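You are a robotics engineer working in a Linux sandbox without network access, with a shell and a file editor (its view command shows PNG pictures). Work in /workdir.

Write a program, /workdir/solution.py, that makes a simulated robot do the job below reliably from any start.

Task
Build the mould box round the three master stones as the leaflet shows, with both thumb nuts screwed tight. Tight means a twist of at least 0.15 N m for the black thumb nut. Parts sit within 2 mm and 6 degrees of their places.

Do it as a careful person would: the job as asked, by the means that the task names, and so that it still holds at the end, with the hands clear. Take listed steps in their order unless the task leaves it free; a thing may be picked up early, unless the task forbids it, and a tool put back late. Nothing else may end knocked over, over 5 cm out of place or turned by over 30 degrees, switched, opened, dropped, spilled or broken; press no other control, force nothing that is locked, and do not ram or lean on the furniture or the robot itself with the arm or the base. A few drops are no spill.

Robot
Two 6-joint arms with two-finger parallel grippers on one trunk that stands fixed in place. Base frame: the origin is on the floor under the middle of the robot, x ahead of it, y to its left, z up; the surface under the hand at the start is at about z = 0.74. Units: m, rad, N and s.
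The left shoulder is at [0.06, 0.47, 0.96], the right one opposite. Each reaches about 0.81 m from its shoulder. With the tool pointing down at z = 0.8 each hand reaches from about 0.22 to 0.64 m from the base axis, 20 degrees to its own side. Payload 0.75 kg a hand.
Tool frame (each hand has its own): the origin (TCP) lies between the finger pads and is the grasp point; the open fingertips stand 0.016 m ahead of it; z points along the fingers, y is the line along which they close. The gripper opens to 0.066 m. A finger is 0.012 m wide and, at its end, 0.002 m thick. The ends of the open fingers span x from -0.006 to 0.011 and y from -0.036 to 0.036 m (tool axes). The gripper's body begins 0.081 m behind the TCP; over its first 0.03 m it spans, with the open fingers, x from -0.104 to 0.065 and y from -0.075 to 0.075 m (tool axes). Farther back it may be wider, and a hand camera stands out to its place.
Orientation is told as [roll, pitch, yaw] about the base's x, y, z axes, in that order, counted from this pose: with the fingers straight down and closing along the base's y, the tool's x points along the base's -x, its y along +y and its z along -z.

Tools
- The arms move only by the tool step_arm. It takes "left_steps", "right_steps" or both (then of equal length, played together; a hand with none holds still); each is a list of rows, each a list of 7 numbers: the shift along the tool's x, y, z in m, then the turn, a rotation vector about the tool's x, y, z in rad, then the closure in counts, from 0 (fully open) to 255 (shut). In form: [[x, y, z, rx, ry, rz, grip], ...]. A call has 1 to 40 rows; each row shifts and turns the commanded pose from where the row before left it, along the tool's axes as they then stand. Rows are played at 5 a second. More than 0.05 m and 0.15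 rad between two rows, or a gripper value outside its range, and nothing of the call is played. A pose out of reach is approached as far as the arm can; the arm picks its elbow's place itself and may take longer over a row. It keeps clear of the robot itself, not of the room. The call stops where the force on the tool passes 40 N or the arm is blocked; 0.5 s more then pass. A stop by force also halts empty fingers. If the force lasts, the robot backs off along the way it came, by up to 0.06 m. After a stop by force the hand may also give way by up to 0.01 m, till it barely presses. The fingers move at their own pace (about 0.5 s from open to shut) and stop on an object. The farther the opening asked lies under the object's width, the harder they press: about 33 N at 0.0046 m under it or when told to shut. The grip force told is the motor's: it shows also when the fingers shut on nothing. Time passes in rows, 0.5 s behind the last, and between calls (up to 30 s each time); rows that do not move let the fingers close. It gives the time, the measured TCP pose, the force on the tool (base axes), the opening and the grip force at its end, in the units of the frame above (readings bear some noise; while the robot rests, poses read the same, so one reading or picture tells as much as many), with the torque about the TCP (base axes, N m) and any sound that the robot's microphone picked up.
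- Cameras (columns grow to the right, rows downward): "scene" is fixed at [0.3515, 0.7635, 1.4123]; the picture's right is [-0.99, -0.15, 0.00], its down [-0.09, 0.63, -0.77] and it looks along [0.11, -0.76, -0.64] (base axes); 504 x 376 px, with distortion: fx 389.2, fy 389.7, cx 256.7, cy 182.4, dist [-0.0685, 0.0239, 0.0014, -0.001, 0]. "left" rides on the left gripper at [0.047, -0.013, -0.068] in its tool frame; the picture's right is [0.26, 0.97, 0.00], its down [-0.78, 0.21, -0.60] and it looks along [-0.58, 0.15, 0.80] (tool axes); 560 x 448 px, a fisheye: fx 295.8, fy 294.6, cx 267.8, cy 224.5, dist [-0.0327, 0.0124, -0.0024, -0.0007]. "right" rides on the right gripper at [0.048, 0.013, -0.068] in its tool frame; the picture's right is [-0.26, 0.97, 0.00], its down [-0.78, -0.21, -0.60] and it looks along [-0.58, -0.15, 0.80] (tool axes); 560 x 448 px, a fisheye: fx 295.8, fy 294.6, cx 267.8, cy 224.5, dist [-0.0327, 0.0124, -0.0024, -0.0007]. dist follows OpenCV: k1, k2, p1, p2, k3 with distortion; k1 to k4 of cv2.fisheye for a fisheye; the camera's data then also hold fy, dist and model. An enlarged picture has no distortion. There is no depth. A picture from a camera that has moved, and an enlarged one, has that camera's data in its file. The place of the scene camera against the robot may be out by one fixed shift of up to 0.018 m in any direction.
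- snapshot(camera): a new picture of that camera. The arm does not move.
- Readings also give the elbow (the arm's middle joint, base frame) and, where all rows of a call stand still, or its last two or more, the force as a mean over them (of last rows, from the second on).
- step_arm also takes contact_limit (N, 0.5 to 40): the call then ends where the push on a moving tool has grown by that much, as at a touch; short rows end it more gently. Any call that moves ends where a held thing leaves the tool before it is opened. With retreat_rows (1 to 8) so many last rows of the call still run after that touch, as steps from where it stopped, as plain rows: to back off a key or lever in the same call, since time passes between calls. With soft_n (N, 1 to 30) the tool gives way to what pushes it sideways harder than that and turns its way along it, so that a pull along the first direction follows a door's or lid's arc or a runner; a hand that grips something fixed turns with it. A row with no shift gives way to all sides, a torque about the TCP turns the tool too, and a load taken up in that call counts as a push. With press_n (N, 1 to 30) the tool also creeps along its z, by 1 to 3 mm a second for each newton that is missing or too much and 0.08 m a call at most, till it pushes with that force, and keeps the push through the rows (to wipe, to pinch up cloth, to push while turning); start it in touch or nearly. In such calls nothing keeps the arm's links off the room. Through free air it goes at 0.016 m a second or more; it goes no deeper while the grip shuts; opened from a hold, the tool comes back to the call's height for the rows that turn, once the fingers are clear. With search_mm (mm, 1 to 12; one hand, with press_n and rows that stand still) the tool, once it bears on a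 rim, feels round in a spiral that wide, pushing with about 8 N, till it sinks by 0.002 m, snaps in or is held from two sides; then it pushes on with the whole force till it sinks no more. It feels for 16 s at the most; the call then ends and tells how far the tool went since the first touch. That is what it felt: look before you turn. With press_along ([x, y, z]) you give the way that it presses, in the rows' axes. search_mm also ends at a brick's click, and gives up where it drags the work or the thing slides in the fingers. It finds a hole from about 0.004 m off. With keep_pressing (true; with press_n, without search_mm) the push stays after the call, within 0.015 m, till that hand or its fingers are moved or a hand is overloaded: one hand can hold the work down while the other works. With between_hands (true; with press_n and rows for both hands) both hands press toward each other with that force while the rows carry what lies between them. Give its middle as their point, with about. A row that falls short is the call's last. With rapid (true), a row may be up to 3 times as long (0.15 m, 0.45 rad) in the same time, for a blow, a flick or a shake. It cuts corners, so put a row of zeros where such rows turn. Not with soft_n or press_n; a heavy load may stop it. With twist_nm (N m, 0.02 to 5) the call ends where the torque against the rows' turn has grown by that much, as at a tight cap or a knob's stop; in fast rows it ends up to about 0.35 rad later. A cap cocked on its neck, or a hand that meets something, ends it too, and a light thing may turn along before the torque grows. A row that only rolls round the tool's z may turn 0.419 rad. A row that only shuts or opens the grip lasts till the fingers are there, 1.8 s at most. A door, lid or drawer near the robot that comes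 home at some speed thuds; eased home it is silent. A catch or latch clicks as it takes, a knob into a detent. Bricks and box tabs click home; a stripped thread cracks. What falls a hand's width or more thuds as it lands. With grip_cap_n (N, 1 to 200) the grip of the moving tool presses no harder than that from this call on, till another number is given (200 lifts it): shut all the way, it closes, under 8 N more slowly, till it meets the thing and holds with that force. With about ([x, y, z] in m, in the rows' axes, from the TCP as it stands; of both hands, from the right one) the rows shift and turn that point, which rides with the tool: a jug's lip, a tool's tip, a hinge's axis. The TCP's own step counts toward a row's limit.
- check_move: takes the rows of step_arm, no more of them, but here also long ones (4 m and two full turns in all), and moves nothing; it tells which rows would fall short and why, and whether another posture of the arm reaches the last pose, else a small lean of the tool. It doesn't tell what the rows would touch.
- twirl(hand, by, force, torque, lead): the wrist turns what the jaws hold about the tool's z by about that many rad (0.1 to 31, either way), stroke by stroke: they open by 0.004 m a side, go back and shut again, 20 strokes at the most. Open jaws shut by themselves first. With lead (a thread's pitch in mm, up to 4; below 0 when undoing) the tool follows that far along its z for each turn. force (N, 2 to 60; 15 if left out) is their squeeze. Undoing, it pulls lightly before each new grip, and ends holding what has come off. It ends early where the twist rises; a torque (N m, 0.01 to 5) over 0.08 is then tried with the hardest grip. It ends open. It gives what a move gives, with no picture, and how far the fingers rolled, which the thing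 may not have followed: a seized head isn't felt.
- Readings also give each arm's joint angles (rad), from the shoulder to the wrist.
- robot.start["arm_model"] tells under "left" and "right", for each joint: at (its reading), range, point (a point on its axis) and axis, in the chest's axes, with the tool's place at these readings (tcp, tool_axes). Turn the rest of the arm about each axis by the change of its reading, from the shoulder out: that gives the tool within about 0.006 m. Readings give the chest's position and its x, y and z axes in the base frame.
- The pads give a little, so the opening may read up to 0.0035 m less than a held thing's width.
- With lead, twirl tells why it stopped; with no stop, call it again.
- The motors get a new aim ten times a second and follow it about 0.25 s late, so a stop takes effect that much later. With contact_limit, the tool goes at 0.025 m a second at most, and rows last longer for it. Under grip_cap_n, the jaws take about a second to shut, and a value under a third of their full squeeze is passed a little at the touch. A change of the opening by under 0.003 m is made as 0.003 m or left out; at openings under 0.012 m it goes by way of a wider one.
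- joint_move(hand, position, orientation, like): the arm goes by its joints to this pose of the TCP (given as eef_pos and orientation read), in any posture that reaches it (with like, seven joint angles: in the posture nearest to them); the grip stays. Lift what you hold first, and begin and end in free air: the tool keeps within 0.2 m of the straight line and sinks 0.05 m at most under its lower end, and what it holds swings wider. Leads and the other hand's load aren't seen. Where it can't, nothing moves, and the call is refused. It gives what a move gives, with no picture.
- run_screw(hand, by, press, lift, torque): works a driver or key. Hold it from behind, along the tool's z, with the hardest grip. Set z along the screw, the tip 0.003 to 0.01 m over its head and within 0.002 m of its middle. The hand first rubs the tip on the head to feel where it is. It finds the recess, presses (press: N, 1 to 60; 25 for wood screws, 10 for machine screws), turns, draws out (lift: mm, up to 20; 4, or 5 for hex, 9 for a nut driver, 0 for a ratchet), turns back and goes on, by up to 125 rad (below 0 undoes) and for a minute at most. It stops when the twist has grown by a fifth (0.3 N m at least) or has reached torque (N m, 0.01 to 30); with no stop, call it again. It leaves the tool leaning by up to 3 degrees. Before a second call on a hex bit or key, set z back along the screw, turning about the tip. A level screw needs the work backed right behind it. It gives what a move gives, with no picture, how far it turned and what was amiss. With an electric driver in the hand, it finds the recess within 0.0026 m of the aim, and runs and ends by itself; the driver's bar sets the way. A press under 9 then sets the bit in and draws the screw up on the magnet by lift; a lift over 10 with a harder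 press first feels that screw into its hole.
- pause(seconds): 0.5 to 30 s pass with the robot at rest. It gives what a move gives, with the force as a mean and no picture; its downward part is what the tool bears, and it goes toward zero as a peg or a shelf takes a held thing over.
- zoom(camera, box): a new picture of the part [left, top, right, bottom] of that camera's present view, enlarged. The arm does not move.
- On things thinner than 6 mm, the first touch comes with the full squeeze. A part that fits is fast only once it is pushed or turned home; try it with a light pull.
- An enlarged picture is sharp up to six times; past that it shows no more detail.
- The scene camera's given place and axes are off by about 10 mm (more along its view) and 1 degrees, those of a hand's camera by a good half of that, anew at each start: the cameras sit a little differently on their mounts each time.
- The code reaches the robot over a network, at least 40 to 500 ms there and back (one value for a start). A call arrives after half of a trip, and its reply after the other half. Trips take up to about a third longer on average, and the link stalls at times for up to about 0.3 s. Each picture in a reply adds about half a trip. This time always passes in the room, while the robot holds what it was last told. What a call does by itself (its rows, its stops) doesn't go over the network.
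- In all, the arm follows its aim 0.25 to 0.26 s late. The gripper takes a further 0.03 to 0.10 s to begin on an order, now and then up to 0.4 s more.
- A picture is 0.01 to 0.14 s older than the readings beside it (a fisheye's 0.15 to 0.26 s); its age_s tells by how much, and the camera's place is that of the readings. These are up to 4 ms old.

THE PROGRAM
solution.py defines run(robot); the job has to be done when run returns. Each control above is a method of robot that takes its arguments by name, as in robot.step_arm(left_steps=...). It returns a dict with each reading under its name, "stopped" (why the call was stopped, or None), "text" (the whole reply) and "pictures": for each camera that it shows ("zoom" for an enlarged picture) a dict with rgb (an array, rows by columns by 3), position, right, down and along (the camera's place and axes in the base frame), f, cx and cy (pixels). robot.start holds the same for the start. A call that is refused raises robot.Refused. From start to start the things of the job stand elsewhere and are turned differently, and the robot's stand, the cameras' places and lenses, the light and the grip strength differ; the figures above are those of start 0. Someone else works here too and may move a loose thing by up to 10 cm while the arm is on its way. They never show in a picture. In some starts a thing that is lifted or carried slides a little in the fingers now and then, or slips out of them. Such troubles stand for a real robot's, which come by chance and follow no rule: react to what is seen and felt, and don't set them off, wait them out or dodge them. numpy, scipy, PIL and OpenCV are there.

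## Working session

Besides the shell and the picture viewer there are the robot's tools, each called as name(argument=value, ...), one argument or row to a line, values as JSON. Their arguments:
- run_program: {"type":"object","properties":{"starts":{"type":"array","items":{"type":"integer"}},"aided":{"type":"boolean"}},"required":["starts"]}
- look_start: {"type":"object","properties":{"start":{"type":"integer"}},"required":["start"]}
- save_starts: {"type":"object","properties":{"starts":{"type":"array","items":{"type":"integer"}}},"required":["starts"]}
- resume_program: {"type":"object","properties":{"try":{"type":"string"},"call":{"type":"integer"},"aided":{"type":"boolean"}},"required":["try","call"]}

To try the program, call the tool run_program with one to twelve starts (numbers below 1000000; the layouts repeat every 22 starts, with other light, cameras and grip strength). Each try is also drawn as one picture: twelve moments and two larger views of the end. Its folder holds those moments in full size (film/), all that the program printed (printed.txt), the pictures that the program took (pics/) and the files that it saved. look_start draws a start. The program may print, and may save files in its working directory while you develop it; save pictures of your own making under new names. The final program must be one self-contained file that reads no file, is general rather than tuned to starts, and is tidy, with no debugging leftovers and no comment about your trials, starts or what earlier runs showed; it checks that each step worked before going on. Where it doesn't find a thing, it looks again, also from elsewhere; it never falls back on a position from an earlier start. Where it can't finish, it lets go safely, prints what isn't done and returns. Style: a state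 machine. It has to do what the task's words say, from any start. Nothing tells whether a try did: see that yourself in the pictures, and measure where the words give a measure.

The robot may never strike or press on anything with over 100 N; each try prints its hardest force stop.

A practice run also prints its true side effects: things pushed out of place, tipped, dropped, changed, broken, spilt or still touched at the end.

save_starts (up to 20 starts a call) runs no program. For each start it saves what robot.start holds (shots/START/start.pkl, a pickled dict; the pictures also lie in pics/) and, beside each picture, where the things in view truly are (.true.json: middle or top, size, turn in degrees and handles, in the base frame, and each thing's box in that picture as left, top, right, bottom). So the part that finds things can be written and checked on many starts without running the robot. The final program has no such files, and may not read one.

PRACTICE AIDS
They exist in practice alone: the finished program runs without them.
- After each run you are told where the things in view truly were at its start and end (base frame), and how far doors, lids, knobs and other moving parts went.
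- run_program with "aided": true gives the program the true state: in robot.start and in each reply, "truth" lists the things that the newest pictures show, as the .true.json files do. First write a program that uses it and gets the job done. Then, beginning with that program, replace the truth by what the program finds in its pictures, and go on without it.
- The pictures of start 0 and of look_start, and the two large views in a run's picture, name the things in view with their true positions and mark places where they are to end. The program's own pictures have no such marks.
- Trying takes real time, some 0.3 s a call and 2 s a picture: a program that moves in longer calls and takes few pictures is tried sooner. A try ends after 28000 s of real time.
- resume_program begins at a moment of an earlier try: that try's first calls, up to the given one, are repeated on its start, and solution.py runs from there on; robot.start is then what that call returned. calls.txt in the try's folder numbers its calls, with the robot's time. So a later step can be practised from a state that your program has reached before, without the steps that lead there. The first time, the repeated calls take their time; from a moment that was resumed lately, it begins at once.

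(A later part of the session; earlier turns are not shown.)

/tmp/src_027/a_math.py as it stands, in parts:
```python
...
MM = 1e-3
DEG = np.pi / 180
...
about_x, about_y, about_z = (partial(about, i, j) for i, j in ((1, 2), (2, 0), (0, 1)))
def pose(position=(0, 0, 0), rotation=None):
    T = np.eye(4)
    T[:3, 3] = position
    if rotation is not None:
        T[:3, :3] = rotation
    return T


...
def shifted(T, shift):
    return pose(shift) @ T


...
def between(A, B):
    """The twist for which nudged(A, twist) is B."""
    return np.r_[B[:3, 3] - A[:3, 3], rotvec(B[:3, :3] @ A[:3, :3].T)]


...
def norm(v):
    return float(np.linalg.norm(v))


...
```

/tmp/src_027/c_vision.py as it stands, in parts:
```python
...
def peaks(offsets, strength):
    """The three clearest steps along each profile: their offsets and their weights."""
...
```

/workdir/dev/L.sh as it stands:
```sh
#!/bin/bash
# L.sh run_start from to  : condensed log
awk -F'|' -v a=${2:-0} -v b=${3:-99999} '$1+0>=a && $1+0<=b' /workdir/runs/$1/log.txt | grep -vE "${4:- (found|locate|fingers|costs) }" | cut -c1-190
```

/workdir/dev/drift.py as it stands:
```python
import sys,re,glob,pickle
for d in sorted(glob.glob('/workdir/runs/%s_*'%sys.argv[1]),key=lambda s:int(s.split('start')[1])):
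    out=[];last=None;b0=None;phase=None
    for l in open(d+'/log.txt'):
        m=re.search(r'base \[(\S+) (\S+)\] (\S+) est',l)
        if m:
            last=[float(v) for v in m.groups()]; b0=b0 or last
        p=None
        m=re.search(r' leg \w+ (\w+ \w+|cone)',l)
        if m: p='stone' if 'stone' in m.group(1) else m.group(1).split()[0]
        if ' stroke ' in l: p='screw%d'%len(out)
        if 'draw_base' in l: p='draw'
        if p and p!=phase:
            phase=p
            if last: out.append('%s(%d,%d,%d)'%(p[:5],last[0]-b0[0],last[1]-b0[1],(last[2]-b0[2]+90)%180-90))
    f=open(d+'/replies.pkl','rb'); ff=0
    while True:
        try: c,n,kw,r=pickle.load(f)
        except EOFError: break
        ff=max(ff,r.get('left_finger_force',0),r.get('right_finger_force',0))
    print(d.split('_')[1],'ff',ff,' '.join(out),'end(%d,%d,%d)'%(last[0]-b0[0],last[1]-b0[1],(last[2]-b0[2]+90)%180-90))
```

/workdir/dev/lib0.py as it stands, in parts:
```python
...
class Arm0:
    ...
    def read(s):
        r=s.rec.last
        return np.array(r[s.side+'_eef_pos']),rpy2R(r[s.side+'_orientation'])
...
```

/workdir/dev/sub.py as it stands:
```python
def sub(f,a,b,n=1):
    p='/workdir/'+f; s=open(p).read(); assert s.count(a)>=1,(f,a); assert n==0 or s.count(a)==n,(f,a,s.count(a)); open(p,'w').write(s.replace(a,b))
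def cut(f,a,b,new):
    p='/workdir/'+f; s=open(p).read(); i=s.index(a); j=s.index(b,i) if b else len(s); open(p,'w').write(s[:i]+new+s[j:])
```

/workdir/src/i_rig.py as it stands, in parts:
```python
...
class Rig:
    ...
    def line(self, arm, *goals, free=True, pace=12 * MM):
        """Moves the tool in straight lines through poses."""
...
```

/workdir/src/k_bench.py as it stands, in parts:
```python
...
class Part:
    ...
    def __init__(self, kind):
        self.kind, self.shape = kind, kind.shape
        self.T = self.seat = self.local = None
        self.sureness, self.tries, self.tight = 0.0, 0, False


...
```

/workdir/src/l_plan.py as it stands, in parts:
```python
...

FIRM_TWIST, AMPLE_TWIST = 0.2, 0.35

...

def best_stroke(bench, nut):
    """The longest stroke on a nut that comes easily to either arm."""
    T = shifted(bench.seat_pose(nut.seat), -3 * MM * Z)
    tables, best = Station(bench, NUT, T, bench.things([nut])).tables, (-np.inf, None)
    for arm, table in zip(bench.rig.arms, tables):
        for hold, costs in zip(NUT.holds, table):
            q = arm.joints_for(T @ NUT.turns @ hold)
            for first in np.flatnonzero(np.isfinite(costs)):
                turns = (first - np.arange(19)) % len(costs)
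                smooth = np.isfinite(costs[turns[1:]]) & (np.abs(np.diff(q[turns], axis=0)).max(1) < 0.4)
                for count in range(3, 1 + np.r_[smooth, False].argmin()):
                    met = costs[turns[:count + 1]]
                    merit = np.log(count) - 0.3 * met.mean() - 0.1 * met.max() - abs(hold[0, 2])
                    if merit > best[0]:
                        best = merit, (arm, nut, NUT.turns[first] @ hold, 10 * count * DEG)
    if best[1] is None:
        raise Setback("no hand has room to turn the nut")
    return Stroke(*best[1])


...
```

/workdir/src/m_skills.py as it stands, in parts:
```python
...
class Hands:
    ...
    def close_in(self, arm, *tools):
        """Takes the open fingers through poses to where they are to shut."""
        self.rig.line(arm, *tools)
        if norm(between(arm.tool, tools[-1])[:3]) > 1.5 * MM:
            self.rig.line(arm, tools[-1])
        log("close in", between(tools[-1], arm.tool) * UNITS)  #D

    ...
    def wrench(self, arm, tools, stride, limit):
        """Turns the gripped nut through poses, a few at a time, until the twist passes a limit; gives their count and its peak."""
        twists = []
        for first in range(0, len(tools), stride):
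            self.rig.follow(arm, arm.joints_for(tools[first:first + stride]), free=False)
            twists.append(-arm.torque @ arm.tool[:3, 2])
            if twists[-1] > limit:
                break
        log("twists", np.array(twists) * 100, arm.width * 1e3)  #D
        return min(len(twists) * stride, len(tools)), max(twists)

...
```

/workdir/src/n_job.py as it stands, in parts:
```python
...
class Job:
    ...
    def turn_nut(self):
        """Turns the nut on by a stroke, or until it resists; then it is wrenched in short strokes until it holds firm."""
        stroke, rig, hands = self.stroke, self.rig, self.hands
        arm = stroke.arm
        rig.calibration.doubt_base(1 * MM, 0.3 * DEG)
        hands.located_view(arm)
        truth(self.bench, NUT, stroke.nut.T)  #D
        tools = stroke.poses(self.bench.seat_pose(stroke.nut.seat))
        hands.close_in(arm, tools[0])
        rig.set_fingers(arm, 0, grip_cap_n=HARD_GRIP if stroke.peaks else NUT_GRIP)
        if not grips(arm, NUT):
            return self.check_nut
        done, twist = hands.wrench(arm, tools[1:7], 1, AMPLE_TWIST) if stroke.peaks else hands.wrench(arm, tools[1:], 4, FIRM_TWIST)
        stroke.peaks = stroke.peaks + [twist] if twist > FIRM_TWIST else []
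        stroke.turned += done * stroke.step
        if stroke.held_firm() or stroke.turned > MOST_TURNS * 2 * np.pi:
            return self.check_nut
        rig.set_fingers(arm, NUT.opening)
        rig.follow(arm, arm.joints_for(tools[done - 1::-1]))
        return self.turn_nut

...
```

```bash
cd /workdir; cat > /tmp/e2.py <<'EOF'
exec(open('/workdir/dev/sub.py').read())
cut('src/l_plan.py','FIRM_TWIST, AMPLE_TWIST =','def best_stroke','''# Twists beyond that of a nut that runs freely, and the turn for which it is sure to run freely.
FIRM_TWIST, AMPLE_TWIST, FREE_TURN = 0.16, 0.3, 5.6 * 2 * np.pi


class Stroke:
    """A clockwise turn of a nut: the arm, the tool's poses in the frame of the nut's seat, and what repeating it has done."""

    def __init__(self, arm, nut, first, sweep):
        self.arm, self.nut, self.home = arm, nut, nut.T[:3, 3]
        angles, self.step = np.linspace(0, sweep, int(sweep / (7 * DEG)) + 2, retstep=True)
        self.tools = np.array([pose(-3 * MM * Z, R) @ first for R in about_z(-angles)])
        self.turned, self.free_twists, self.peaks = 0.0, [0.03] * 3, []

    def poses(self, place):
        """The tool's poses on a nut at its place; they bear down a little, and take back what the base has crept."""
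        crept = (place[:3, 3] - self.home) * [1, 1, 0]
        shift = -crept * min(0.4, 1.5 * MM / (norm(crept) + 1e-9)) - MM * Z
        return np.array([shifted(place @ tool, share * shift) for tool, share in zip(self.tools, np.linspace(0, 1, len(self.tools)))])

    def note(self, steps, twists):
        """Takes in how far a stroke went and what it felt."""
        peak = max(twists) - np.median(self.free_twists)
        self.peaks = self.peaks + [peak] if peak > FIRM_TWIST else []
        self.turned += steps * self.step
        self.nut.turned += steps * self.step
        if self.nut.turned < FREE_TURN and not self.peaks:
            self.free_twists += twists

    def held_firm(self):
        """Whether the nut has withstood an ample twist on a second try, or the fingers have slipped round it again and again."""
        return len(self.peaks) >= 4 or max(self.peaks[1:], default=0) > AMPLE_TWIST


''')
sub('src/k_bench.py','self.sureness, self.tries, self.tight = 0.0, 0, False','self.sureness, self.tries, self.turned, self.tight = 0.0, 0, 0.0, False')
cut('src/n_job.py','        done, twist = hands.wrench','        if stroke.held_firm()','''        free = np.median(stroke.free_twists)
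        if stroke.peaks:
            done, twists = hands.wrench(arm, tools[1:7], 1, free + AMPLE_TWIST)
        else:
            done, twists = hands.wrench(arm, tools[1:], 4 if stroke.nut.turned < FREE_TURN else 2, free + FIRM_TWIST)
        stroke.note(done, twists)
''')
sub('src/m_skills.py','''until the twist passes a limit; gives their count and its peak."""''','''until the twist passes a limit; gives their count and the twists."""''')
sub('src/m_skills.py','''len(tools)), max(twists)''','''len(tools)), twists''')
sub('src/m_skills.py','''        if norm(between(arm.tool, tools[-1])[:3]) > 1.5 * MM:
            self.rig.line(arm, tools[-1])
''','''        for within in (1.5, 2, 2.5, 3):
            if norm(between(arm.tool, tools[-1])[:3]) < within * MM:
                break
            self.rig.line(arm, tools[-1])
''')
EOF
python /tmp/e2.py; sed -i 's/^BUDGET=.*/BUDGET=5400/' dev/hooks.py; python dev/build.py
```

```text
(no output)
```

run_program(
  starts=[23,27,34,36,38,39,40,41,30,25,28,37],
  aided=true,
)

```text
start 23: the program ran to its end; ended at 2062 s after 1021 calls; force stops 0; side effects: none; picture: runs/030_start23/film.png
truly, at the start (base frame, m): oval master stone middle [0.327, -0.397, 0.757], turned 158.0 degrees; orange sprue cone middle [0.494, 0.307, 0.768], turned -130.0 degrees; round master stone middle [0.532, -0.399, 0.756], turned 63.0 degrees; orange sprue cone middle [0.543, 0.301, 0.768], turned 125.0 degrees; small master stone middle [0.354, -0.229, 0.758], turned 8.0 degrees; orange sprue cone middle [0.408, 0.285, 0.768], turned -178.0 degrees; long white wall middle [0.443, 0.214, 0.774], turned 0.0 degrees; long white wall middle [0.443, 0.259, 0.774], turned 0.0 degrees; teal cross wall middle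 [0.503, -0.196, 0.771], turned 0.0 degrees; teal cross wall middle [0.503, -0.243, 0.771], turned 0.0 degrees; teal cross wall middle [0.503, -0.29, 0.771], turned 0.0 degrees; teal cross wall middle [0.503, -0.337, 0.771], turned 0.0 degrees; black thumb nut middle [0.363, 0.364, 0.757], turned -143.0 degrees; black thumb nut middle [0.482, 0.379, 0.757], turned 104.0 degrees; mould box base middle [0.463, 0.009, 0.785], turned -90.0 degrees; casting work board middle [0.443, 0.009, 0.754], turned -90.0 degrees
truly, at the end (base frame, m): oval master stone middle [0.461, 0.087, 0.768], turned -91.0 degrees; orange sprue cone middle [0.461, 0.087, 0.782], turned -150.0 degrees; round master stone middle [0.458, 0.005, 0.768], turned 175.0 degrees; orange sprue cone middle [0.459, 0.005, 0.782], turned 64.0 degrees; small master stone middle [0.455, -0.077, 0.768], turned -93.0 degrees; orange sprue cone middle [0.455, -0.077, 0.782], turned -144.0 degrees; long white wall middle [0.514, 0.004, 0.784], turned -92.0 degrees; long white wall middle [0.402, 0.008, 0.784], turned -92.0 degrees; teal cross wall middle [0.46, 0.047, 0.786], turned -2.0 degrees; teal cross wall middle [0.457, -0.035, 0.786], turned -2.0 degrees; teal cross wall middle [0.454, -0.117, 0.786], turned -2.0 degrees; teal cross wall middle [0.462, 0.129, 0.786], turned -2.0 degrees; black thumb nut middle [0.463, 0.14, 0.817], turned 171.0 degrees; black thumb nut middle [0.454, -0.129, 0.817], turned 42.0 degrees
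The mould box is built and both nuts are tight.
calls 1021 t 2062.2 real 3163 seated 14 setbacks 0

start 27: the program ran to its end; ended at 1744 s after 1030 calls; force stops 0; side effects: none; picture: runs/030_start27/film.png
truly, at the start (base frame, m): oval master stone middle [0.368, -0.108, 0.758], turned 63.0 degrees; orange sprue cone middle [0.622, 0.181, 0.768], turned -107.0 degrees; round master stone middle [0.42, -0.314, 0.758], turned 151.0 degrees; orange sprue cone middle [0.383, 0.124, 0.768], turned 114.0 degrees; small master stone middle [0.52, -0.382, 0.758], turned -106.0 degrees; orange sprue cone middle [0.452, 0.399, 0.768], turned -171.0 degrees; long white wall middle [0.493, 0.214, 0.774], turned 0.0 degrees; long white wall middle [0.493, 0.259, 0.774], turned 0.0 degrees; teal cross wall middle [0.553, -0.196, 0.771], turned 0.0 degrees; teal cross wall middle [0.553, -0.243, 0.771], turned 0.0 degrees; teal cross wall middle [0.553, -0.29, 0.771], turned 0.0 degrees; teal cross wall middle [0.553, -0.337, 0.771], turned 0.0 degrees; black thumb nut middle [0.45, 0.302, 0.757], turned 97.0 degrees; black thumb nut middle [0.635, 0.298, 0.757], turned -5.0 degrees; mould box base middle [0.513, 0.009, 0.785], turned -90.0 degrees; casting work board middle [0.493, 0.009, 0.754], turned -90.0 degrees
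truly, at the end (base frame, m): oval master stone middle [0.516, 0.087, 0.768], turned 89.0 degrees; orange sprue cone middle [0.514, 0.005, 0.782], turned -158.0 degrees; round master stone middle [0.514, 0.005, 0.768], turned 121.0 degrees; orange sprue cone middle [0.516, 0.087, 0.782], turned 138.0 degrees; long white wall middle [0.57, 0.003, 0.784], turned -92.0 degrees; long white wall middle [0.458, 0.006, 0.784], turned -92.0 degrees; teal cross wall middle [0.512, -0.037, 0.786], turned -2.0 degrees; teal cross wall middle [0.515, 0.045, 0.786], turned -2.0 degrees; teal cross wall middle [0.519, 0.127, 0.786], turned -2.0 degrees; teal cross wall middle [0.509, -0.119, 0.786], turned -2.0 degrees; black thumb nut middle [0.519, 0.139, 0.817], turned -40.0 degrees
The mould box is built and both nuts are tight.
calls 1030 t 1743.7 real 2908 seated 14 setbacks 0

start 34: the program ran to its end; ended at 1857 s after 954 calls; force stops 0; side effects: none; picture: runs/030_start34/film.png
truly, at the start (base frame, m): oval master stone middle [0.314, -0.255, 0.758], turned -98.0 degrees; orange sprue cone middle [0.344, -0.015, 0.768], turned -6.0 degrees; round master stone middle [0.308, -0.431, 0.758], turned 14.0 degrees; orange sprue cone middle [0.585, 0.064, 0.768], turned 136.0 degrees; small master stone middle [0.289, -0.15, 0.757], turned -46.0 degrees; orange sprue cone middle [0.288, 0.068, 0.759], turned 130.0 degrees; long white wall middle [0.443, 0.114, 0.774], turned 0.0 degrees; long white wall middle [0.443, 0.159, 0.774], turned 0.0 degrees; teal cross wall middle [0.503, -0.296, 0.771], turned 0.0 degrees; teal cross wall middle [0.503, -0.343, 0.771], turned 0.0 degrees; teal cross wall middle [0.503, -0.39, 0.771],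 turned 0.0 degrees; teal cross wall middle [0.503, -0.437, 0.771], turned 0.0 degrees; black thumb nut middle [0.287, 0.263, 0.755], turned 158.0 degrees; black thumb nut middle [0.452, 0.295, 0.757], turned 104.0 degrees; casting work board middle [0.443, -0.091, 0.754], turned -90.0 degrees; mould box base middle [0.463, -0.091, 0.785], turned -90.0 degrees
truly, at the end (base frame, m): oval master stone middle [0.461, -0.016, 0.768], turned -90.0 degrees; orange sprue cone middle [0.461, -0.18, 0.782], turned -36.0 degrees; round master stone middle [0.461, -0.098, 0.768], turned 138.0 degrees; orange sprue cone middle [0.461, -0.016, 0.782], turned 116.0 degrees; small master stone middle [0.461, -0.18, 0.768], turned 90.0 degrees; orange sprue cone middle [0.461, -0.098, 0.782], turned 100.0 degrees; long white wall middle [0.405, -0.098, 0.784], turned -90.0 degrees; long white wall middle [0.517, -0.098, 0.784], turned -90.0 degrees; teal cross wall middle [0.46, 0.025, 0.786], turned 0.0 degrees; teal cross wall middle [0.46, -0.221, 0.786], turned 0.0 degrees; teal cross wall middle [0.461, -0.139, 0.786], turned 0.0 degrees; teal cross wall middle [0.46, -0.057, 0.786], turned 0.0 degrees; black thumb nut middle [0.461, 0.036, 0.817], turned -90.0 degrees; black thumb nut middle [0.461, -0.233, 0.817], turned 39.0 degrees; mould box base middle [0.461, -0.098, 0.785], turned -90.0 degrees
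The mould box is built and both nuts are tight.
calls 954 t 1857.3 real 3050 seated 14 setbacks 0

start 36: the program ran to its end; ended at 1774 s after 927 calls; force stops 0; side effects: none; picture: runs/030_start36/film.png
truly, at the start (base frame, m): oval master stone middle [0.48, -0.49, 0.758], turned 100.0 degrees; orange sprue cone middle [0.326, 0.08, 0.768], turned 144.0 degrees; round master stone middle [0.341, -0.377, 0.758], turned -101.0 degrees; orange sprue cone middle [0.403, 0.195, 0.768], turned 100.0 degrees; small master stone middle [0.335, -0.058, 0.758], turned -8.0 degrees; orange sprue cone middle [0.508, 0.199, 0.768], turned -134.0 degrees; long white wall middle [0.443, 0.114, 0.774], turned 0.0 degrees; long white wall middle [0.443, 0.159, 0.774], turned 0.0 degrees; teal cross wall middle [0.503, -0.296, 0.771], turned 0.0 degrees; teal cross wall middle [0.503, -0.343, 0.771], turned 0.0 degrees; teal cross wall middle [0.503, -0.39, 0.771], turned 0.0 degrees; teal cross wall middle [0.503, -0.437, 0.771], turned 0.0 degrees; black thumb nut middle [0.378, 0.261, 0.757], turned -109.0 degrees; black thumb nut middle [0.578, 0.268, 0.757], turned 122.0 degrees; casting work board middle [0.443, -0.091, 0.754], turned -90.0 degrees; mould box base middle [0.463, -0.091, 0.785], turned -90.0 degrees
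truly, at the end (base frame, m): oval master stone middle [0.462, -0.013, 0.768], turned 89.0 degrees; round master stone middle [0.462, -0.095, 0.768], turned -16.0 degrees; orange sprue cone middle [0.462, -0.095, 0.782], turned 120.0 degrees; orange sprue cone middle [0.462, -0.013, 0.782], turned -154.0 degrees; long white wall middle [0.405, -0.094, 0.784], turned -91.0 degrees; long white wall middle [0.517, -0.096, 0.784], turned -91.0 degrees; teal cross wall middle [0.463, 0.028, 0.786], turned -1.0 degrees; teal cross wall middle [0.46, -0.218, 0.787], turned -1.0 degrees; teal cross wall middle [0.462, -0.054, 0.787], turned -1.0 degrees; teal cross wall middle [0.461, -0.136, 0.787], turned -1.0 degrees; black thumb nut middle [0.463, 0.039, 0.817], turned 11.0 degrees; mould box base middle [0.461, -0.095, 0.785], turned -91.0 degrees
Setback: the right arm was stopped
The mould box is built and both nuts are tight.
calls 927 t 1773.7 real 2926 seated 14 setbacks 1

start 38: the program ran to its end; ended at 2075 s after 1109 calls; force stops 0; side effects: none; picture: runs/030_start38/film.png
truly, at the start (base frame, m): oval master stone middle [0.457, -0.395, 0.758], turned -101.0 degrees; orange sprue cone middle [0.538, 0.235, 0.768], turned 37.0 degrees; round master stone middle [0.4, -0.515, 0.758], turned -147.0 degrees; orange sprue cone middle [0.546, 0.193, 0.768], turned -144.0 degrees; small master stone middle [0.427, -0.31, 0.758], turned 161.0 degrees; orange sprue cone middle [0.453, -0.013, 0.768], turned -41.0 degrees; long white wall middle [0.543, 0.064, 0.774], turned 0.0 degrees; long white wall middle [0.543, 0.109, 0.774], turned 0.0 degrees; teal cross wall middle [0.603, -0.346, 0.771], turned 0.0 degrees; teal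 cross wall middle [0.603, -0.393, 0.771], turned 0.0 degrees; teal cross wall middle [0.603, -0.44, 0.771], turned 0.0 degrees; teal cross wall middle [0.603, -0.487, 0.771], turned 0.0 degrees; black thumb nut middle [0.478, 0.236, 0.757], turned -47.0 degrees; black thumb nut middle [0.387, -0.127, 0.755], turned 143.0 degrees; mould box base middle [0.563, -0.141, 0.785], turned -90.0 degrees; casting work board middle [0.543, -0.141, 0.754], turned -90.0 degrees
truly, at the end (base frame, m): oval master stone middle [0.559, -0.088, 0.768], turned -93.0 degrees; orange sprue cone middle [0.559, -0.089, 0.782], turned 87.0 degrees; round master stone middle [0.554, -0.17, 0.768], turned -41.0 degrees; orange sprue cone middle [0.554, -0.17, 0.782], turned -9.0 degrees; small master stone middle [0.549, -0.252, 0.768], turned 85.0 degrees; orange sprue cone middle [0.549, -0.252, 0.782], turned -65.0 degrees; long white wall middle [0.61, -0.174, 0.784], turned 86.0 degrees; long white wall middle [0.498, -0.167, 0.784], turned -94.0 degrees; teal cross wall middle [0.562, -0.048, 0.786], turned -3.0 degrees; teal cross wall middle [0.556, -0.129, 0.786], turned -3.0 degrees; teal cross wall middle [0.547, -0.293, 0.786], turned -3.0 degrees; teal cross wall middle [0.552, -0.211, 0.786], turned -3.0 degrees; black thumb nut middle [0.562, -0.036, 0.817], turned -31.0 degrees; black thumb nut middle [0.546, -0.304, 0.817], turned 24.0 degrees; mould box base middle [0.554, -0.17, 0.785], turned -94.0 degrees
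Setback: the right arm was stopped
Setback: the left arm can't reach there
The mould box is built and both nuts are tight.
calls 1109 t 2075.3 real 3423 seated 14 setbacks 2

start 39: the program ran to its end; ended at 939 s after 529 calls; force stops 0; side effects: none; picture: runs/030_start39/film.png
truly, at the start (base frame, m): oval master stone middle [0.458, -0.281, 0.758], turned -86.0 degrees; orange sprue cone middle [0.534, 0.394, 0.768], turned -18.0 degrees; round master stone middle [0.418, -0.069, 0.758], turned 67.0 degrees; orange sprue cone middle [0.7, 0.333, 0.759], turned -165.0 degrees; small master stone middle [0.429, 0.112, 0.758], turned 29.0 degrees; orange sprue cone middle [0.692, 0.126, 0.768], turned 124.0 degrees; long white wall middle [0.543, 0.214, 0.774], turned 0.0 degrees; long white wall middle [0.543, 0.259, 0.774], turned 0.0 degrees; teal cross wall middle [0.603, -0.196, 0.771], turned 0.0 degrees; teal cross wall middle [0.603, -0.243, 0.771], turned 0.0 degrees; teal cross wall middle [0.603, -0.29, 0.771], turned 0.0 degrees; teal cross wall middle [0.603, -0.337, 0.771], turned 0.0 degrees; black thumb nut middle [0.477, 0.395, 0.757], turned 109.0 degrees; black thumb nut middle [0.388, 0.341, 0.755], turned -128.0 degrees; casting work board middle [0.543, 0.009, 0.754], turned -90.0 degrees; mould box base middle [0.563, 0.009, 0.785], turned -90.0 degrees
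truly, at the end (base frame, m): oval master stone middle [0.551, 0.09, 0.768], turned 92.0 degrees; orange sprue cone middle [0.552, 0.09, 0.782], turned -17.0 degrees; round master stone middle [0.552, 0.008, 0.768], turned 69.0 degrees; orange sprue cone middle [0.552, 0.008, 0.782], turned 128.0 degrees; small master stone middle [0.553, -0.074, 0.768], turned -88.0 degrees; orange sprue cone middle [0.553, -0.074, 0.782], turned 105.0 degrees; long white wall middle [0.496, 0.008, 0.784], turned -89.0 degrees; long white wall middle [0.608, 0.009, 0.784], turned -89.0 degrees; teal cross wall middle [0.552, -0.033, 0.786], turned 1.0 degrees; teal cross wall middle [0.603, -0.243, 0.771], turned 0.0 degrees; teal cross wall middle [0.603, -0.29, 0.771], turned 0.0 degrees; teal cross wall middle [0.554, -0.114, 0.786], turned 1.0 degrees; black thumb nut middle [0.477, 0.395, 0.757], turned 109.0 degrees; black thumb nut middle [0.387, 0.341, 0.755], turned -130.0 degrees
Not done: the cross wall 1 is not in place; the cross wall 2 is not in place; the left thumb nut is not in place; the right thumb nut is not in place
calls 529 t 939.3 real 1197 seated 10 setbacks 0

start 40: the program ran to its end; ended at 1899 s after 1113 calls; force stops 0; side effects: none; picture: runs/030_start40/film.png
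truly, at the start (base frame, m): oval master stone middle [0.395, -0.264, 0.758], turned -102.0 degrees; orange sprue cone middle [0.407, 0.186, 0.768], turned -160.0 degrees; round master stone middle [0.473, -0.421, 0.758], turned -90.0 degrees; orange sprue cone middle [0.689, 0.152, 0.768], turned -14.0 degrees; small master stone middle [0.399, -0.039, 0.758], turned 177.0 degrees; orange sprue cone middle [0.609, 0.233, 0.768], turned 112.0 degrees; long white wall middle [0.543, 0.064, 0.774], turned 0.0 degrees; long white wall middle [0.543, 0.109, 0.774], turned 0.0 degrees; teal cross wall middle [0.603, -0.346, 0.771], turned 0.0 degrees; teal cross wall middle [0.603, -0.393, 0.771], turned 0.0 degrees; teal cross wall middle [0.603, -0.44, 0.771], turned 0.0 degrees; teal cross wall middle [0.603, -0.487, 0.771], turned 0.0 degrees; black thumb nut middle [0.532, 0.24, 0.757], turned -156.0 degrees; black thumb nut middle [0.512, 0.152, 0.757], turned 106.0 degrees; mould box base middle [0.563, -0.141, 0.785], turned -90.0 degrees; casting work board middle [0.543, -0.141, 0.754], turned -90.0 degrees
truly, at the end (base frame, m): oval master stone middle [0.541, -0.058, 0.768], turned -89.0 degrees; orange sprue cone middle [0.544, -0.221, 0.782], turned -120.0 degrees; round master stone middle [0.542, -0.14, 0.768], turned -10.0 degrees; orange sprue cone middle [0.541, -0.058, 0.782], turned -36.0 degrees; orange sprue cone middle [0.542, -0.14, 0.782], turned -133.0 degrees; long white wall middle [0.597, -0.139, 0.784], turned 91.0 degrees; long white wall middle [0.485, -0.141, 0.784], turned -89.0 degrees; teal cross wall middle [0.539, -0.017, 0.786], turned 1.0 degrees; teal cross wall middle [0.541, -0.099, 0.786], turned 1.0 degrees; teal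 cross wall middle [0.543, -0.263, 0.786], turned 1.0 degrees; teal cross wall middle [0.542, -0.181, 0.786], turned 1.0 degrees; black thumb nut middle [0.544, -0.274, 0.817], turned 155.0 degrees; black thumb nut middle [0.54, -0.005, 0.817], turned 114.0 degrees
The mould box is built and both nuts are tight.
calls 1113 t 1898.8 real 3010 seated 14 setbacks 0

start 41: the program ran to its end; ended at 2291 s after 1208 calls; force stops 0; side effects: none; picture: runs/030_start41/film.png
truly, at the start (base frame, m): oval master stone middle [0.344, -0.234, 0.758], turned -71.0 degrees; orange sprue cone middle [0.412, 0.323, 0.768], turned -16.0 degrees; round master stone middle [0.416, -0.376, 0.758], turned -148.0 degrees; orange sprue cone middle [0.564, 0.431, 0.748], turned 14.0 degrees; small master stone middle [0.36, -0.111, 0.758], turned 112.0 degrees; orange sprue cone middle [0.609, 0.289, 0.768], turned -132.0 degrees; long white wall middle [0.493, 0.214, 0.774], turned 0.0 degrees; long white wall middle [0.493, 0.259, 0.774], turned 0.0 degrees; teal cross wall middle [0.553, -0.196, 0.771], turned 0.0 degrees; teal cross wall middle [0.553, -0.243, 0.771], turned 0.0 degrees; teal cross wall middle [0.553, -0.29, 0.771], turned 0.0 degrees; teal cross wall middle [0.553, -0.337, 0.771], turned 0.0 degrees; black thumb nut middle [0.469, 0.388, 0.757], turned -23.0 degrees; black thumb nut middle [0.51, 0.293, 0.757], turned 102.0 degrees; mould box base middle [0.513, 0.009, 0.785], turned -90.0 degrees; casting work board middle [0.493, 0.009, 0.754], turned -90.0 degrees
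truly, at the end (base frame, m): oval master stone middle [0.511, 0.094, 0.768], turned 90.0 degrees; orange sprue cone middle [0.511, 0.094, 0.782], turned -86.0 degrees; round master stone middle [0.511, 0.012, 0.768], turned -58.0 degrees; orange sprue cone middle [0.51, -0.07, 0.782], turned -106.0 degrees; small master stone middle [0.51, -0.07, 0.768], turned 90.0 degrees; orange sprue cone middle [0.511, 0.012, 0.782], turned -121.0 degrees; long white wall middle [0.566, 0.011, 0.784], turned -90.0 degrees; long white wall middle [0.454, 0.012, 0.784], turned -90.0 degrees; teal cross wall middle [0.51, -0.03, 0.786], turned 0.0 degrees; teal cross wall middle [0.51, 0.053, 0.786], turned 0.0 degrees; teal cross wall middle [0.511, 0.134, 0.786], turned -1.0 degrees; teal cross wall middle [0.509, -0.112, 0.786], turned 0.0 degrees; black thumb nut middle [0.509, -0.123, 0.817], turned 149.0 degrees; black thumb nut middle [0.511, 0.146, 0.817], turned 5.0 degrees
Setback: the right arm was stopped
Setback: the cone doesn't go in
Setback: the cone doesn't go in
The mould box is built and both nuts are tight.
calls 1208 t 2290.7 real 3711 seated 14 setbacks 3

start 30: the program ran to its end; ended at 2068 s after 1184 calls; force stops 0; side effects: none; picture: runs/030_start30/film.png
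truly, at the start (base frame, m): oval master stone middle [0.374, -0.316, 0.758], turned -137.0 degrees; orange sprue cone middle [0.351, 0.301, 0.756], turned -89.0 degrees; round master stone middle [0.349, -0.168, 0.758], turned -144.0 degrees; orange sprue cone middle [0.465, 0.281, 0.768], turned 165.0 degrees; small master stone middle [0.484, -0.497, 0.756], turned 94.0 degrees; orange sprue cone middle [0.475, 0.201, 0.768], turned -99.0 degrees; long white wall middle [0.493, 0.114, 0.774], turned 0.0 degrees; long white wall middle [0.493, 0.159, 0.774], turned 0.0 degrees; teal cross wall middle [0.553, -0.296, 0.771], turned 0.0 degrees; teal cross wall middle [0.553, -0.343, 0.771], turned 0.0 degrees; teal cross wall middle [0.553, -0.39, 0.771], turned 0.0 degrees; teal cross wall middle [0.553, -0.437, 0.771], turned 0.0 degrees; black thumb nut middle [0.64, 0.282, 0.757], turned 43.0 degrees; black thumb nut middle [0.398, 0.056, 0.757], turned -49.0 degrees; mould box base middle [0.513, -0.091, 0.785], turned -90.0 degrees; casting work board middle [0.493, -0.091, 0.754], turned -90.0 degrees
truly, at the end (base frame, m): oval master stone middle [0.515, -0.017, 0.768], turned -91.0 degrees; orange sprue cone middle [0.514, -0.098, 0.782], turned -143.0 degrees; round master stone middle [0.514, -0.099, 0.768], turned -105.0 degrees; orange sprue cone middle [0.515, -0.017, 0.782], turned 124.0 degrees; orange sprue cone middle [0.513, -0.181, 0.782], turned -30.0 degrees; long white wall middle [0.458, -0.098, 0.784], turned -91.0 degrees; long white wall middle [0.57, -0.1, 0.784], turned -91.0 degrees; teal cross wall middle [0.515, 0.024, 0.786], turned -1.0 degrees; teal cross wall middle [0.514, -0.058, 0.786], turned -1.0 degrees; teal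 cross wall middle [0.513, -0.222, 0.786], turned -1.0 degrees; teal cross wall middle [0.513, -0.14, 0.786], turned -1.0 degrees; black thumb nut middle [0.516, 0.035, 0.817], turned -23.0 degrees; black thumb nut middle [0.512, -0.234, 0.817], turned 151.0 degrees
Setback: the cone doesn't go in
Setback: the cone doesn't go in
The mould box is built and both nuts are tight.
calls 1184 t 2067.6 real 3443 seated 14 setbacks 2

start 25: the program ran to its end; ended at 1810 s after 1034 calls; force stops 0; side effects: none; picture: runs/030_start25/film.png
truly, at the start (base frame, m): oval master stone middle [0.408, -0.281, 0.758], turned -86.0 degrees; orange sprue cone middle [0.338, 0.318, 0.759], turned 66.0 degrees; round master stone middle [0.375, -0.2, 0.758], turned -4.0 degrees; orange sprue cone middle [0.493, 0.313, 0.768], turned -34.0 degrees; small master stone middle [0.353, -0.09, 0.758], turned -175.0 degrees; orange sprue cone middle [0.609, 0.307, 0.768], turned 60.0 degrees; long white wall middle [0.493, 0.214, 0.774], turned 0.0 degrees; long white wall middle [0.493, 0.259, 0.774], turned 0.0 degrees; teal cross wall middle [0.553, -0.196, 0.771], turned 0.0 degrees; teal cross wall middle [0.553, -0.243, 0.771], turned 0.0 degrees; teal cross wall middle [0.553, -0.29, 0.771], turned 0.0 degrees; teal cross wall middle [0.553, -0.337, 0.771], turned 0.0 degrees; black thumb nut middle [0.474, 0.378, 0.757], turned 174.0 degrees; black thumb nut middle [0.354, 0.164, 0.757], turned 123.0 degrees; mould box base middle [0.513, 0.009, 0.785], turned -90.0 degrees; casting work board middle [0.493, 0.009, 0.754], turned -90.0 degrees
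truly, at the end (base frame, m): oval master stone middle [0.515, 0.085, 0.768], turned 89.0 degrees; orange sprue cone middle [0.51, -0.079, 0.782], turned -48.0 degrees; round master stone middle [0.513, 0.003, 0.768], turned -56.0 degrees; orange sprue cone middle [0.515, 0.085, 0.782], turned -27.0 degrees; small master stone middle [0.51, -0.079, 0.768], turned 89.0 degrees; orange sprue cone middle [0.513, 0.003, 0.782], turned 9.0 degrees; long white wall middle [0.568, 0.002, 0.784], turned -92.0 degrees; long white wall middle [0.456, 0.005, 0.784], turned -92.0 degrees; teal cross wall middle [0.516, 0.126, 0.786], turned -2.0 degrees; teal cross wall middle [0.514, 0.045, 0.786], turned -2.0 degrees; teal cross wall middle [0.511, -0.038, 0.786], turned -2.0 degrees; teal cross wall middle [0.508, -0.12, 0.786], turned -2.0 degrees; black thumb nut middle [0.517, 0.138, 0.817], turned 129.0 degrees; black thumb nut middle [0.508, -0.131, 0.817], turned 42.0 degrees
The mould box is built and both nuts are tight.
calls 1034 t 1810.0 real 3197 seated 14 setbacks 0

start 28: the program ran to its end; ended at 2922 s after 1701 calls; force stops 0; side effects: mould nut0 is still touched; picture: runs/030_start28/film.png
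truly, at the start (base frame, m): oval master stone middle [0.59, -0.435, 0.758], turned -92.0 degrees; orange sprue cone middle [0.439, 0.105, 0.768], turned 151.0 degrees; round master stone middle [0.453, -0.401, 0.758], turned -91.0 degrees; orange sprue cone middle [0.543, 0.254, 0.768], turned -107.0 degrees; small master stone middle [0.389, -0.079, 0.757], turned 67.0 degrees; orange sprue cone middle [0.619, 0.332, 0.757], turned 178.0 degrees; long white wall middle [0.543, 0.164, 0.774], turned 0.0 degrees; long white wall middle [0.543, 0.209, 0.774], turned 0.0 degrees; teal cross wall middle [0.603, -0.246, 0.771], turned 0.0 degrees; teal cross wall middle [0.603, -0.293, 0.771], turned 0.0 degrees; teal cross wall middle [0.603, -0.34, 0.771], turned 0.0 degrees; teal cross wall middle [0.603, -0.387, 0.771], turned 0.0 degrees; black thumb nut middle [0.406, 0.041, 0.757], turned -10.0 degrees; black thumb nut middle [0.702, 0.308, 0.754], turned 101.0 degrees
truly, at the end (base frame, m): oval master stone middle [0.56, 0.031, 0.768], turned 89.0 degrees; orange sprue cone middle [0.555, -0.134, 0.782], turned 89.0 degrees; round master stone middle [0.557, -0.051, 0.768], turned -4.0 degrees; orange sprue cone middle [0.559, 0.031, 0.782], turned -79.0 degrees; small master stone middle [0.555, -0.134, 0.768], turned -92.0 degrees; orange sprue cone middle [0.557, -0.051, 0.782], turned 58.0 degrees; long white wall middle [0.501, -0.05, 0.784], turned -92.0 degrees; long white wall middle [0.613, -0.054, 0.784], turned -92.0 degrees; teal cross wall middle [0.561, 0.071, 0.786], turned -2.0 degrees; teal cross wall middle [0.558, -0.011, 0.786], turned -2.0 degrees; teal cross wall middle [0.555, -0.093, 0.786], turned -2.0 degrees; teal cross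 wall middle [0.553, -0.175, 0.786], turned -2.0 degrees; black thumb nut middle [0.553, -0.186, 0.823], turned -102.0 degrees; black thumb nut middle [0.562, 0.083, 0.823], turned 120.0 degrees; mould box base middle [0.557, -0.051, 0.785], turned -92.0 degrees; casting work board middle [0.543, -0.04, 0.754], turned -90.0 degrees
Setback: the long wall doesn't go in
Setback: the long wall doesn't go in
Setback: the long wall doesn't go in
Setback: the long wall doesn't go in
Setback: the long wall doesn't go in
Setback: the long wall doesn't go in
Setback: the long wall doesn't go in
Setback: the left arm finds no free way
Setback: the long wall doesn't go in
Setback: the long wall doesn't go in
Setback: the left arm finds no free way
Setback: the long wall doesn't go in
Setback: the right arm was stopped
 2, free + FIRM_TWIST)
                   ~~~~~~~~~~~~^^^^^^^^^^^^^^^^^^^^^^^^^^^^^^^^^^^^^^^^^^^^^^^^^^^^^^^^^^^^^^^^^^^^^^^^^^^^^^
  File "solution.py", line 2012, in wrench
    self.rig.follow(arm, arm.joints_for(tools[first:first + stride]), free=False)
    ~~~~~~~~~~~~~~~^^^^^^^^^^^^^^^^^^^^^^^^^^^^^^^^^^^^^^^^^^^^^^^^^^^^^^^^^^^^^^
  File "solution.py", line 1183, in follow
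    self.play(arm, rows, **options)
    ~~~~~~~~~^^^^^^^^^^^^^^^^^^^^^^
  File "solution.py", line 1171, in play
    reply = self.take(self.robot.step_arm(**{arm.side + "_steps": rows[first:first + 40]}, **options))
                      ~~~~~~~~~~~~~~~~~~~^^^^^^^^^^^^^^^^^^^^^^^^^^^^^^^^^^^^^^^^^^^^^^^^^^^^^^^^^^^^
  File "solution.py", line 2440, in call
    if time.time()-Dev.t0>BUDGET: log('BUDGET'); raise OverBudget()
                                                 ^^^^^^^^^^^^^^^^^^
<run_path>.OverBudget

calls 1702 t 2921.7 real 5407 seated 14 setbacks 13

start 37: the program ran to its end; ended at 2395 s after 1159 calls; force stops 0; side effects: none; picture: runs/030_start37/film.png
truly, at the start (base frame, m): oval master stone middle [0.49, -0.402, 0.756], turned 65.0 degrees; orange sprue cone middle [0.614, 0.17, 0.748], turned 51.0 degrees; round master stone middle [0.327, -0.379, 0.758], turned -23.0 degrees; orange sprue cone middle [0.433, 0.3, 0.768], turned -20.0 degrees; small master stone middle [0.323, -0.088, 0.758], turned -174.0 degrees; orange sprue cone middle [0.372, 0.292, 0.768], turned -51.0 degrees; long white wall middle [0.443, 0.214, 0.774], turned 0.0 degrees; long white wall middle [0.443, 0.259, 0.774], turned 0.0 degrees; teal cross wall middle [0.503, -0.196, 0.771], turned 0.0 degrees; teal cross wall middle [0.503, -0.243, 0.771], turned 0.0 degrees; teal cross wall middle [0.503, -0.29, 0.771], turned 0.0 degrees; teal cross wall middle [0.503, -0.337, 0.771], turned 0.0 degrees; black thumb nut middle [0.496, 0.414, 0.755], turned 109.0 degrees; black thumb nut middle [0.302, 0.39, 0.757], turned 10.0 degrees; casting work board middle [0.443, 0.009, 0.754], turned -90.0 degrees; mould box base middle [0.463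, 0.009, 0.785], turned -90.0 degrees
truly, at the end (base frame, m): oval master stone middle [0.461, 0.085, 0.768], turned -91.0 degrees; orange sprue cone middle [0.458, -0.079, 0.782], turned -64.0 degrees; round master stone middle [0.459, 0.003, 0.768], turned -75.0 degrees; orange sprue cone middle [0.462, 0.085, 0.782], turned -33.0 degrees; small master stone middle [0.458, -0.079, 0.768], turned 87.0 degrees; orange sprue cone middle [0.46, 0.002, 0.782], turned -14.0 degrees; long white wall middle [0.515, 0.001, 0.784], turned -92.0 degrees; long white wall middle [0.403, 0.004, 0.784], turned -92.0 degrees; teal cross wall middle [0.46, 0.044, 0.786], turned -2.0 degrees; teal cross wall middle [0.456, -0.12, 0.786], turned -2.0 degrees; teal cross wall middle [0.462, 0.125, 0.786], turned -2.0 degrees; teal cross wall middle [0.458, -0.038, 0.786], turned -2.0 degrees; black thumb nut middle [0.456, -0.132, 0.817], turned -76.0 degrees; black thumb nut middle [0.463, 0.137, 0.817], turned -26.0 degrees
Setback: the right arm was stopped
Setback: the right arm was stopped
Setback: the right arm was stopped
The mould box is built and both nuts are tight.
calls 1159 t 2395.2 real 3546 seated 14 setbacks 3
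```

```bash
cd /workdir; python dev/drift.py 030; for s in 39 28 38 40; do echo == $s; grep -A9 " draw " runs/030_start$s/log.txt | cut -c1-130 | grep -E "draw|width|close"; done; dev/L.sh 030_start39 395 529 'fingers|found|settle|locate|feel|gauge|TRUE|==|INSERT' | cut -c1-260 | head -40
```

```text
start23 ff 34.0 cone(-2,0,0) long(-2,-1,0) cross(-1,-3,0) thumb(-1,-4,0) screw(0,-5,0) screw(0,-6,0) end(-5,-3,-2)
start25 ff 30.0 cone(-2,0,-1) long(-2,0,-1) cross(-1,-4,-1) thumb(2,-5,-1) screw(2,-5,-2) screw(0,-7,-2) end(0,-6,-2)
start27 ff 34.1 cone(-3,0,0) long(-2,0,0) cross(-1,-1,0) thumb(-1,-3,0) screw(2,-5,-1) screw(-1,-4,-2) end(1,-4,-2)
start28 ff 30.9 draw(-3,-1,-1) cone(-3,-1,-1) long(-17,-2,-1) cross(-7,-11,-1) thumb(-6,-9,-2) screw(-6,-10,-2) end(-6,-10,-2)
start30 ff 21.8 cone(-1,-1,0) stone(1,-3,0) cone(1,-3,0) long(1,-3,0) cross(0,-2,0) thumb(1,0,0) screw(5,-4,-1) screw(4,-4,-1) end(1,-8,-1)
start34 ff 33.8 cone(-2,-1,0) long(-2,-1,0) cross(-1,-6,0) thumb(-1,-6,0) screw(0,-8,0) screw(-1,-10,1) end(-2,-7,0)
start36 ff 32.7 cone(-3,-2,0) long(-3,-2,0) cross(-2,-4,0) thumb(-2,-4,0) screw(-2,-3,0) screw(-3,-4,0) end(-2,-4,-1)
start37 ff 33.9 cone(-3,-1,0) long(-3,-2,0) cross(-1,-6,0) thumb(-1,-6,0) screw(-1,-7,0) screw(0,-9,0) end(-4,-6,-2)
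start38 ff 31.9 draw(-4,-2,0) cone(-4,-2,0) long(-17,1,-1) cross(-16,-3,-1) thumb(-16,-3,-1) screw(-15,-4,-2) screw(-15,-5,-2) screw(-9,-29,-4) end(-9,-29,-4)
start39 ff 21.9 draw(-2,0,0) cone(-2,0,0) long(-13,1,1) cross(-11,-1,1) end(-11,-1,1)
start40 ff 33.8 draw(-2,-1,0) cone(-2,-1,0) long(-15,2,-1) cross(-16,3,-1) thumb(-16,3,-1) screw(-17,3,-1) screw(-16,3,-1) end(-21,1,1)
start41 ff 27.9 cone(-2,-1,0) stone(-3,-1,0) cone(-3,-1,0) long(-3,-1,0) cross(-1,-2,0) thumb(-1,-1,-1) screw(-2,-1,-1) screw(-2,0,-1) end(-3,3,0)
== 39
207|378 draw left <-69.9 29.2 11.8 tilt168/-90 yaw90> 2.53 [-21.3 0.9 0.0]
212|388 close in [-0.2 -0.1 0.4 -0.0 0.2 0.0]
215|392 close in [0.2 -0.5 1.4 -0.3 -0.1 -0.0]
216|393 width 20.60
217|396 drawn [-15.6 3.4 0.1 -0.1 -0.5 0.3] 20.60
== 28
153|254 draw right <-69.9 -29.2 11.8 tilt168/90 yaw-90> 0.87 [-20.7 2.7 0.0]
158|262 close in [0.1 0.4 0.0 0.1 -0.0 0.1]
162|267 close in [0.7 1.1 1.8 0.4 -0.2 0.1]
163|268 width 20.50
164|271 drawn [-14.9 0.2 0.1 0.1 -0.4 -0.7] 20.50
== 38
117|211 draw right <-69.9 0.8 11.8 tilt168/90 yaw-90> 0.15 [-19.2 8.6 0.0]
121|220 close in [-0.6 -0.4 -0.3 -0.1 0.2 -0.1]
124|224 close in [-0.3 -0.1 1.4 0.1 -0.0 0.3]
125|225 width 20.40
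126|228 drawn [-13.0 4.5 0.2 0.3 -0.5 -1.1] 20.40
== 40
133|213 draw right <-69.9 0.8 11.8 tilt168/90 yaw-90> 0.15 [-20.5 8.4 0.0]
137|220 close in [-0.6 0.8 0.4 0.1 0.2 -0.2]
140|223 close in [1.4 0.7 0.7 0.1 -0.3 -0.2]
141|224 width 20.30
142|227 drawn [-15.1 4.4 -0.0 0.3 -0.4 -0.6] 20.30
396|695 sight long wall [-0.1 -0.1 -0.9 0.2 -0.0 -0.0] 0.79
396|695 VERIFY far long wall [0.0 -1.3 -0.5] 0.18
396|695 costs long wall [[13.0 4.2] [0.0 12.9]]
396|695 leg left long wall <547.6 215.2 774.0 tilt0/0 yaw0> to near long wall <-3.4 0.0 24.1 tilt150/0 yaw180> 4.17
401|712 sight long wall [-0.8 -0.8 -1.7 -0.1 -0.4 -0.4] 0.62
403|716 close in [-1.0 0.1 -0.3 0.0 0.0 0.2]
404|717 width 5.30
408|728 witness <302.3 -29.8 939.6 tilt130/7 yaw-173>
417|744   dip [4.9 1.6 8.1]
418|747   wag [4.9 0.1 7.4]
419|751   heel [0.6 0.6 1.0]
420|753   home [0.6 -0.1 0.9]
425|757 sight long wall [-0.1 0.7 -0.2 -0.0 -0.1 0.0] 0.77
425|757 VERIFY near long wall [0.7 -0.3 -0.1] 0.10
425|757 costs cross wall <3638.9 3632.9 3626.2 tilt0/46 yaw45>
425|757 leg right cross wall <609.7 -195.3 771.5 tilt0/0 yaw0> to cross wall 3 <-17.2 0.0 21.5 tilt142/0 yaw180> 4.40
430|772 sight cross wall [0.1 -1.0 -1.5 0.1 -1.8 0.3] 0.47
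431|775 close in [0.3 -0.2 -0.7 0.1 0.1 -0.1]
432|776 width 5.30
436|784 witness <558.0 105.0 928.0 tilt130/-85 yaw95>
464|826   home [0.4 0.1 0.3]
469|830 sight cross wall [0.3 -0.2 0.1 -0.2 0.0 -0.0] 0.77
469|830 VERIFY cross wall 3 [0.4 0.1 0.1] 0.21
469|830 costs cross wall <4496.1 3633.0 3626.3 tilt0/90 yaw45>
469|830 leg right cross wall <610.2 -337.3 771.5 tilt0/0 yaw0> to cross wall 4 <-25.1 0.0 22.4 tilt160/0 yaw180> 3.62
474|844 sight cross wall [-1.4 -0.7 -2.1 -0.4 -0.7 -0.1] 0.48
476|848 close in [-0.1 -0.6 -0.9 -0.0 0.1 -0.1]
477|849 width 5.30
481|856 witness <500.3 75.0 960.3 tilt130/-70 yaw110>
508|896   home [0.9 0.5 1.0]
513|900 sight cross wall [0.5 -0.1 -0.5 -0.2 0.1 -0.0] 0.78
513|900 VERIFY cross wall 4 [0.5 -0.6 -0.4] 0.18
513|900 costs cross wall <4496.6 3632.6 3625.9 tilt0/90 yaw45>
513|900 NO WAY <609.9 -242.6 771.5 tilt0/0 yaw0>
518|913 costs cross wall <4497.8 3633.3 3626.3 tilt0/90 yaw45>
518|913 NO WAY <607.7 -242.9 770.4 tilt0/-76 yaw-0>
524|924 costs cross wall <4497.5 3633.5 3626.3 tilt0/90 yaw45>
524|924 NO WAY <607.2 -242.8 770.3 tilt1/-92 yaw-0>
527|932 costs cross wall <4499.3 3633.5 3626.3 tilt0/90 yaw45>
527|932 NO WAY <607.8 -244.2 771.3 tilt0/-118 yaw0>
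```

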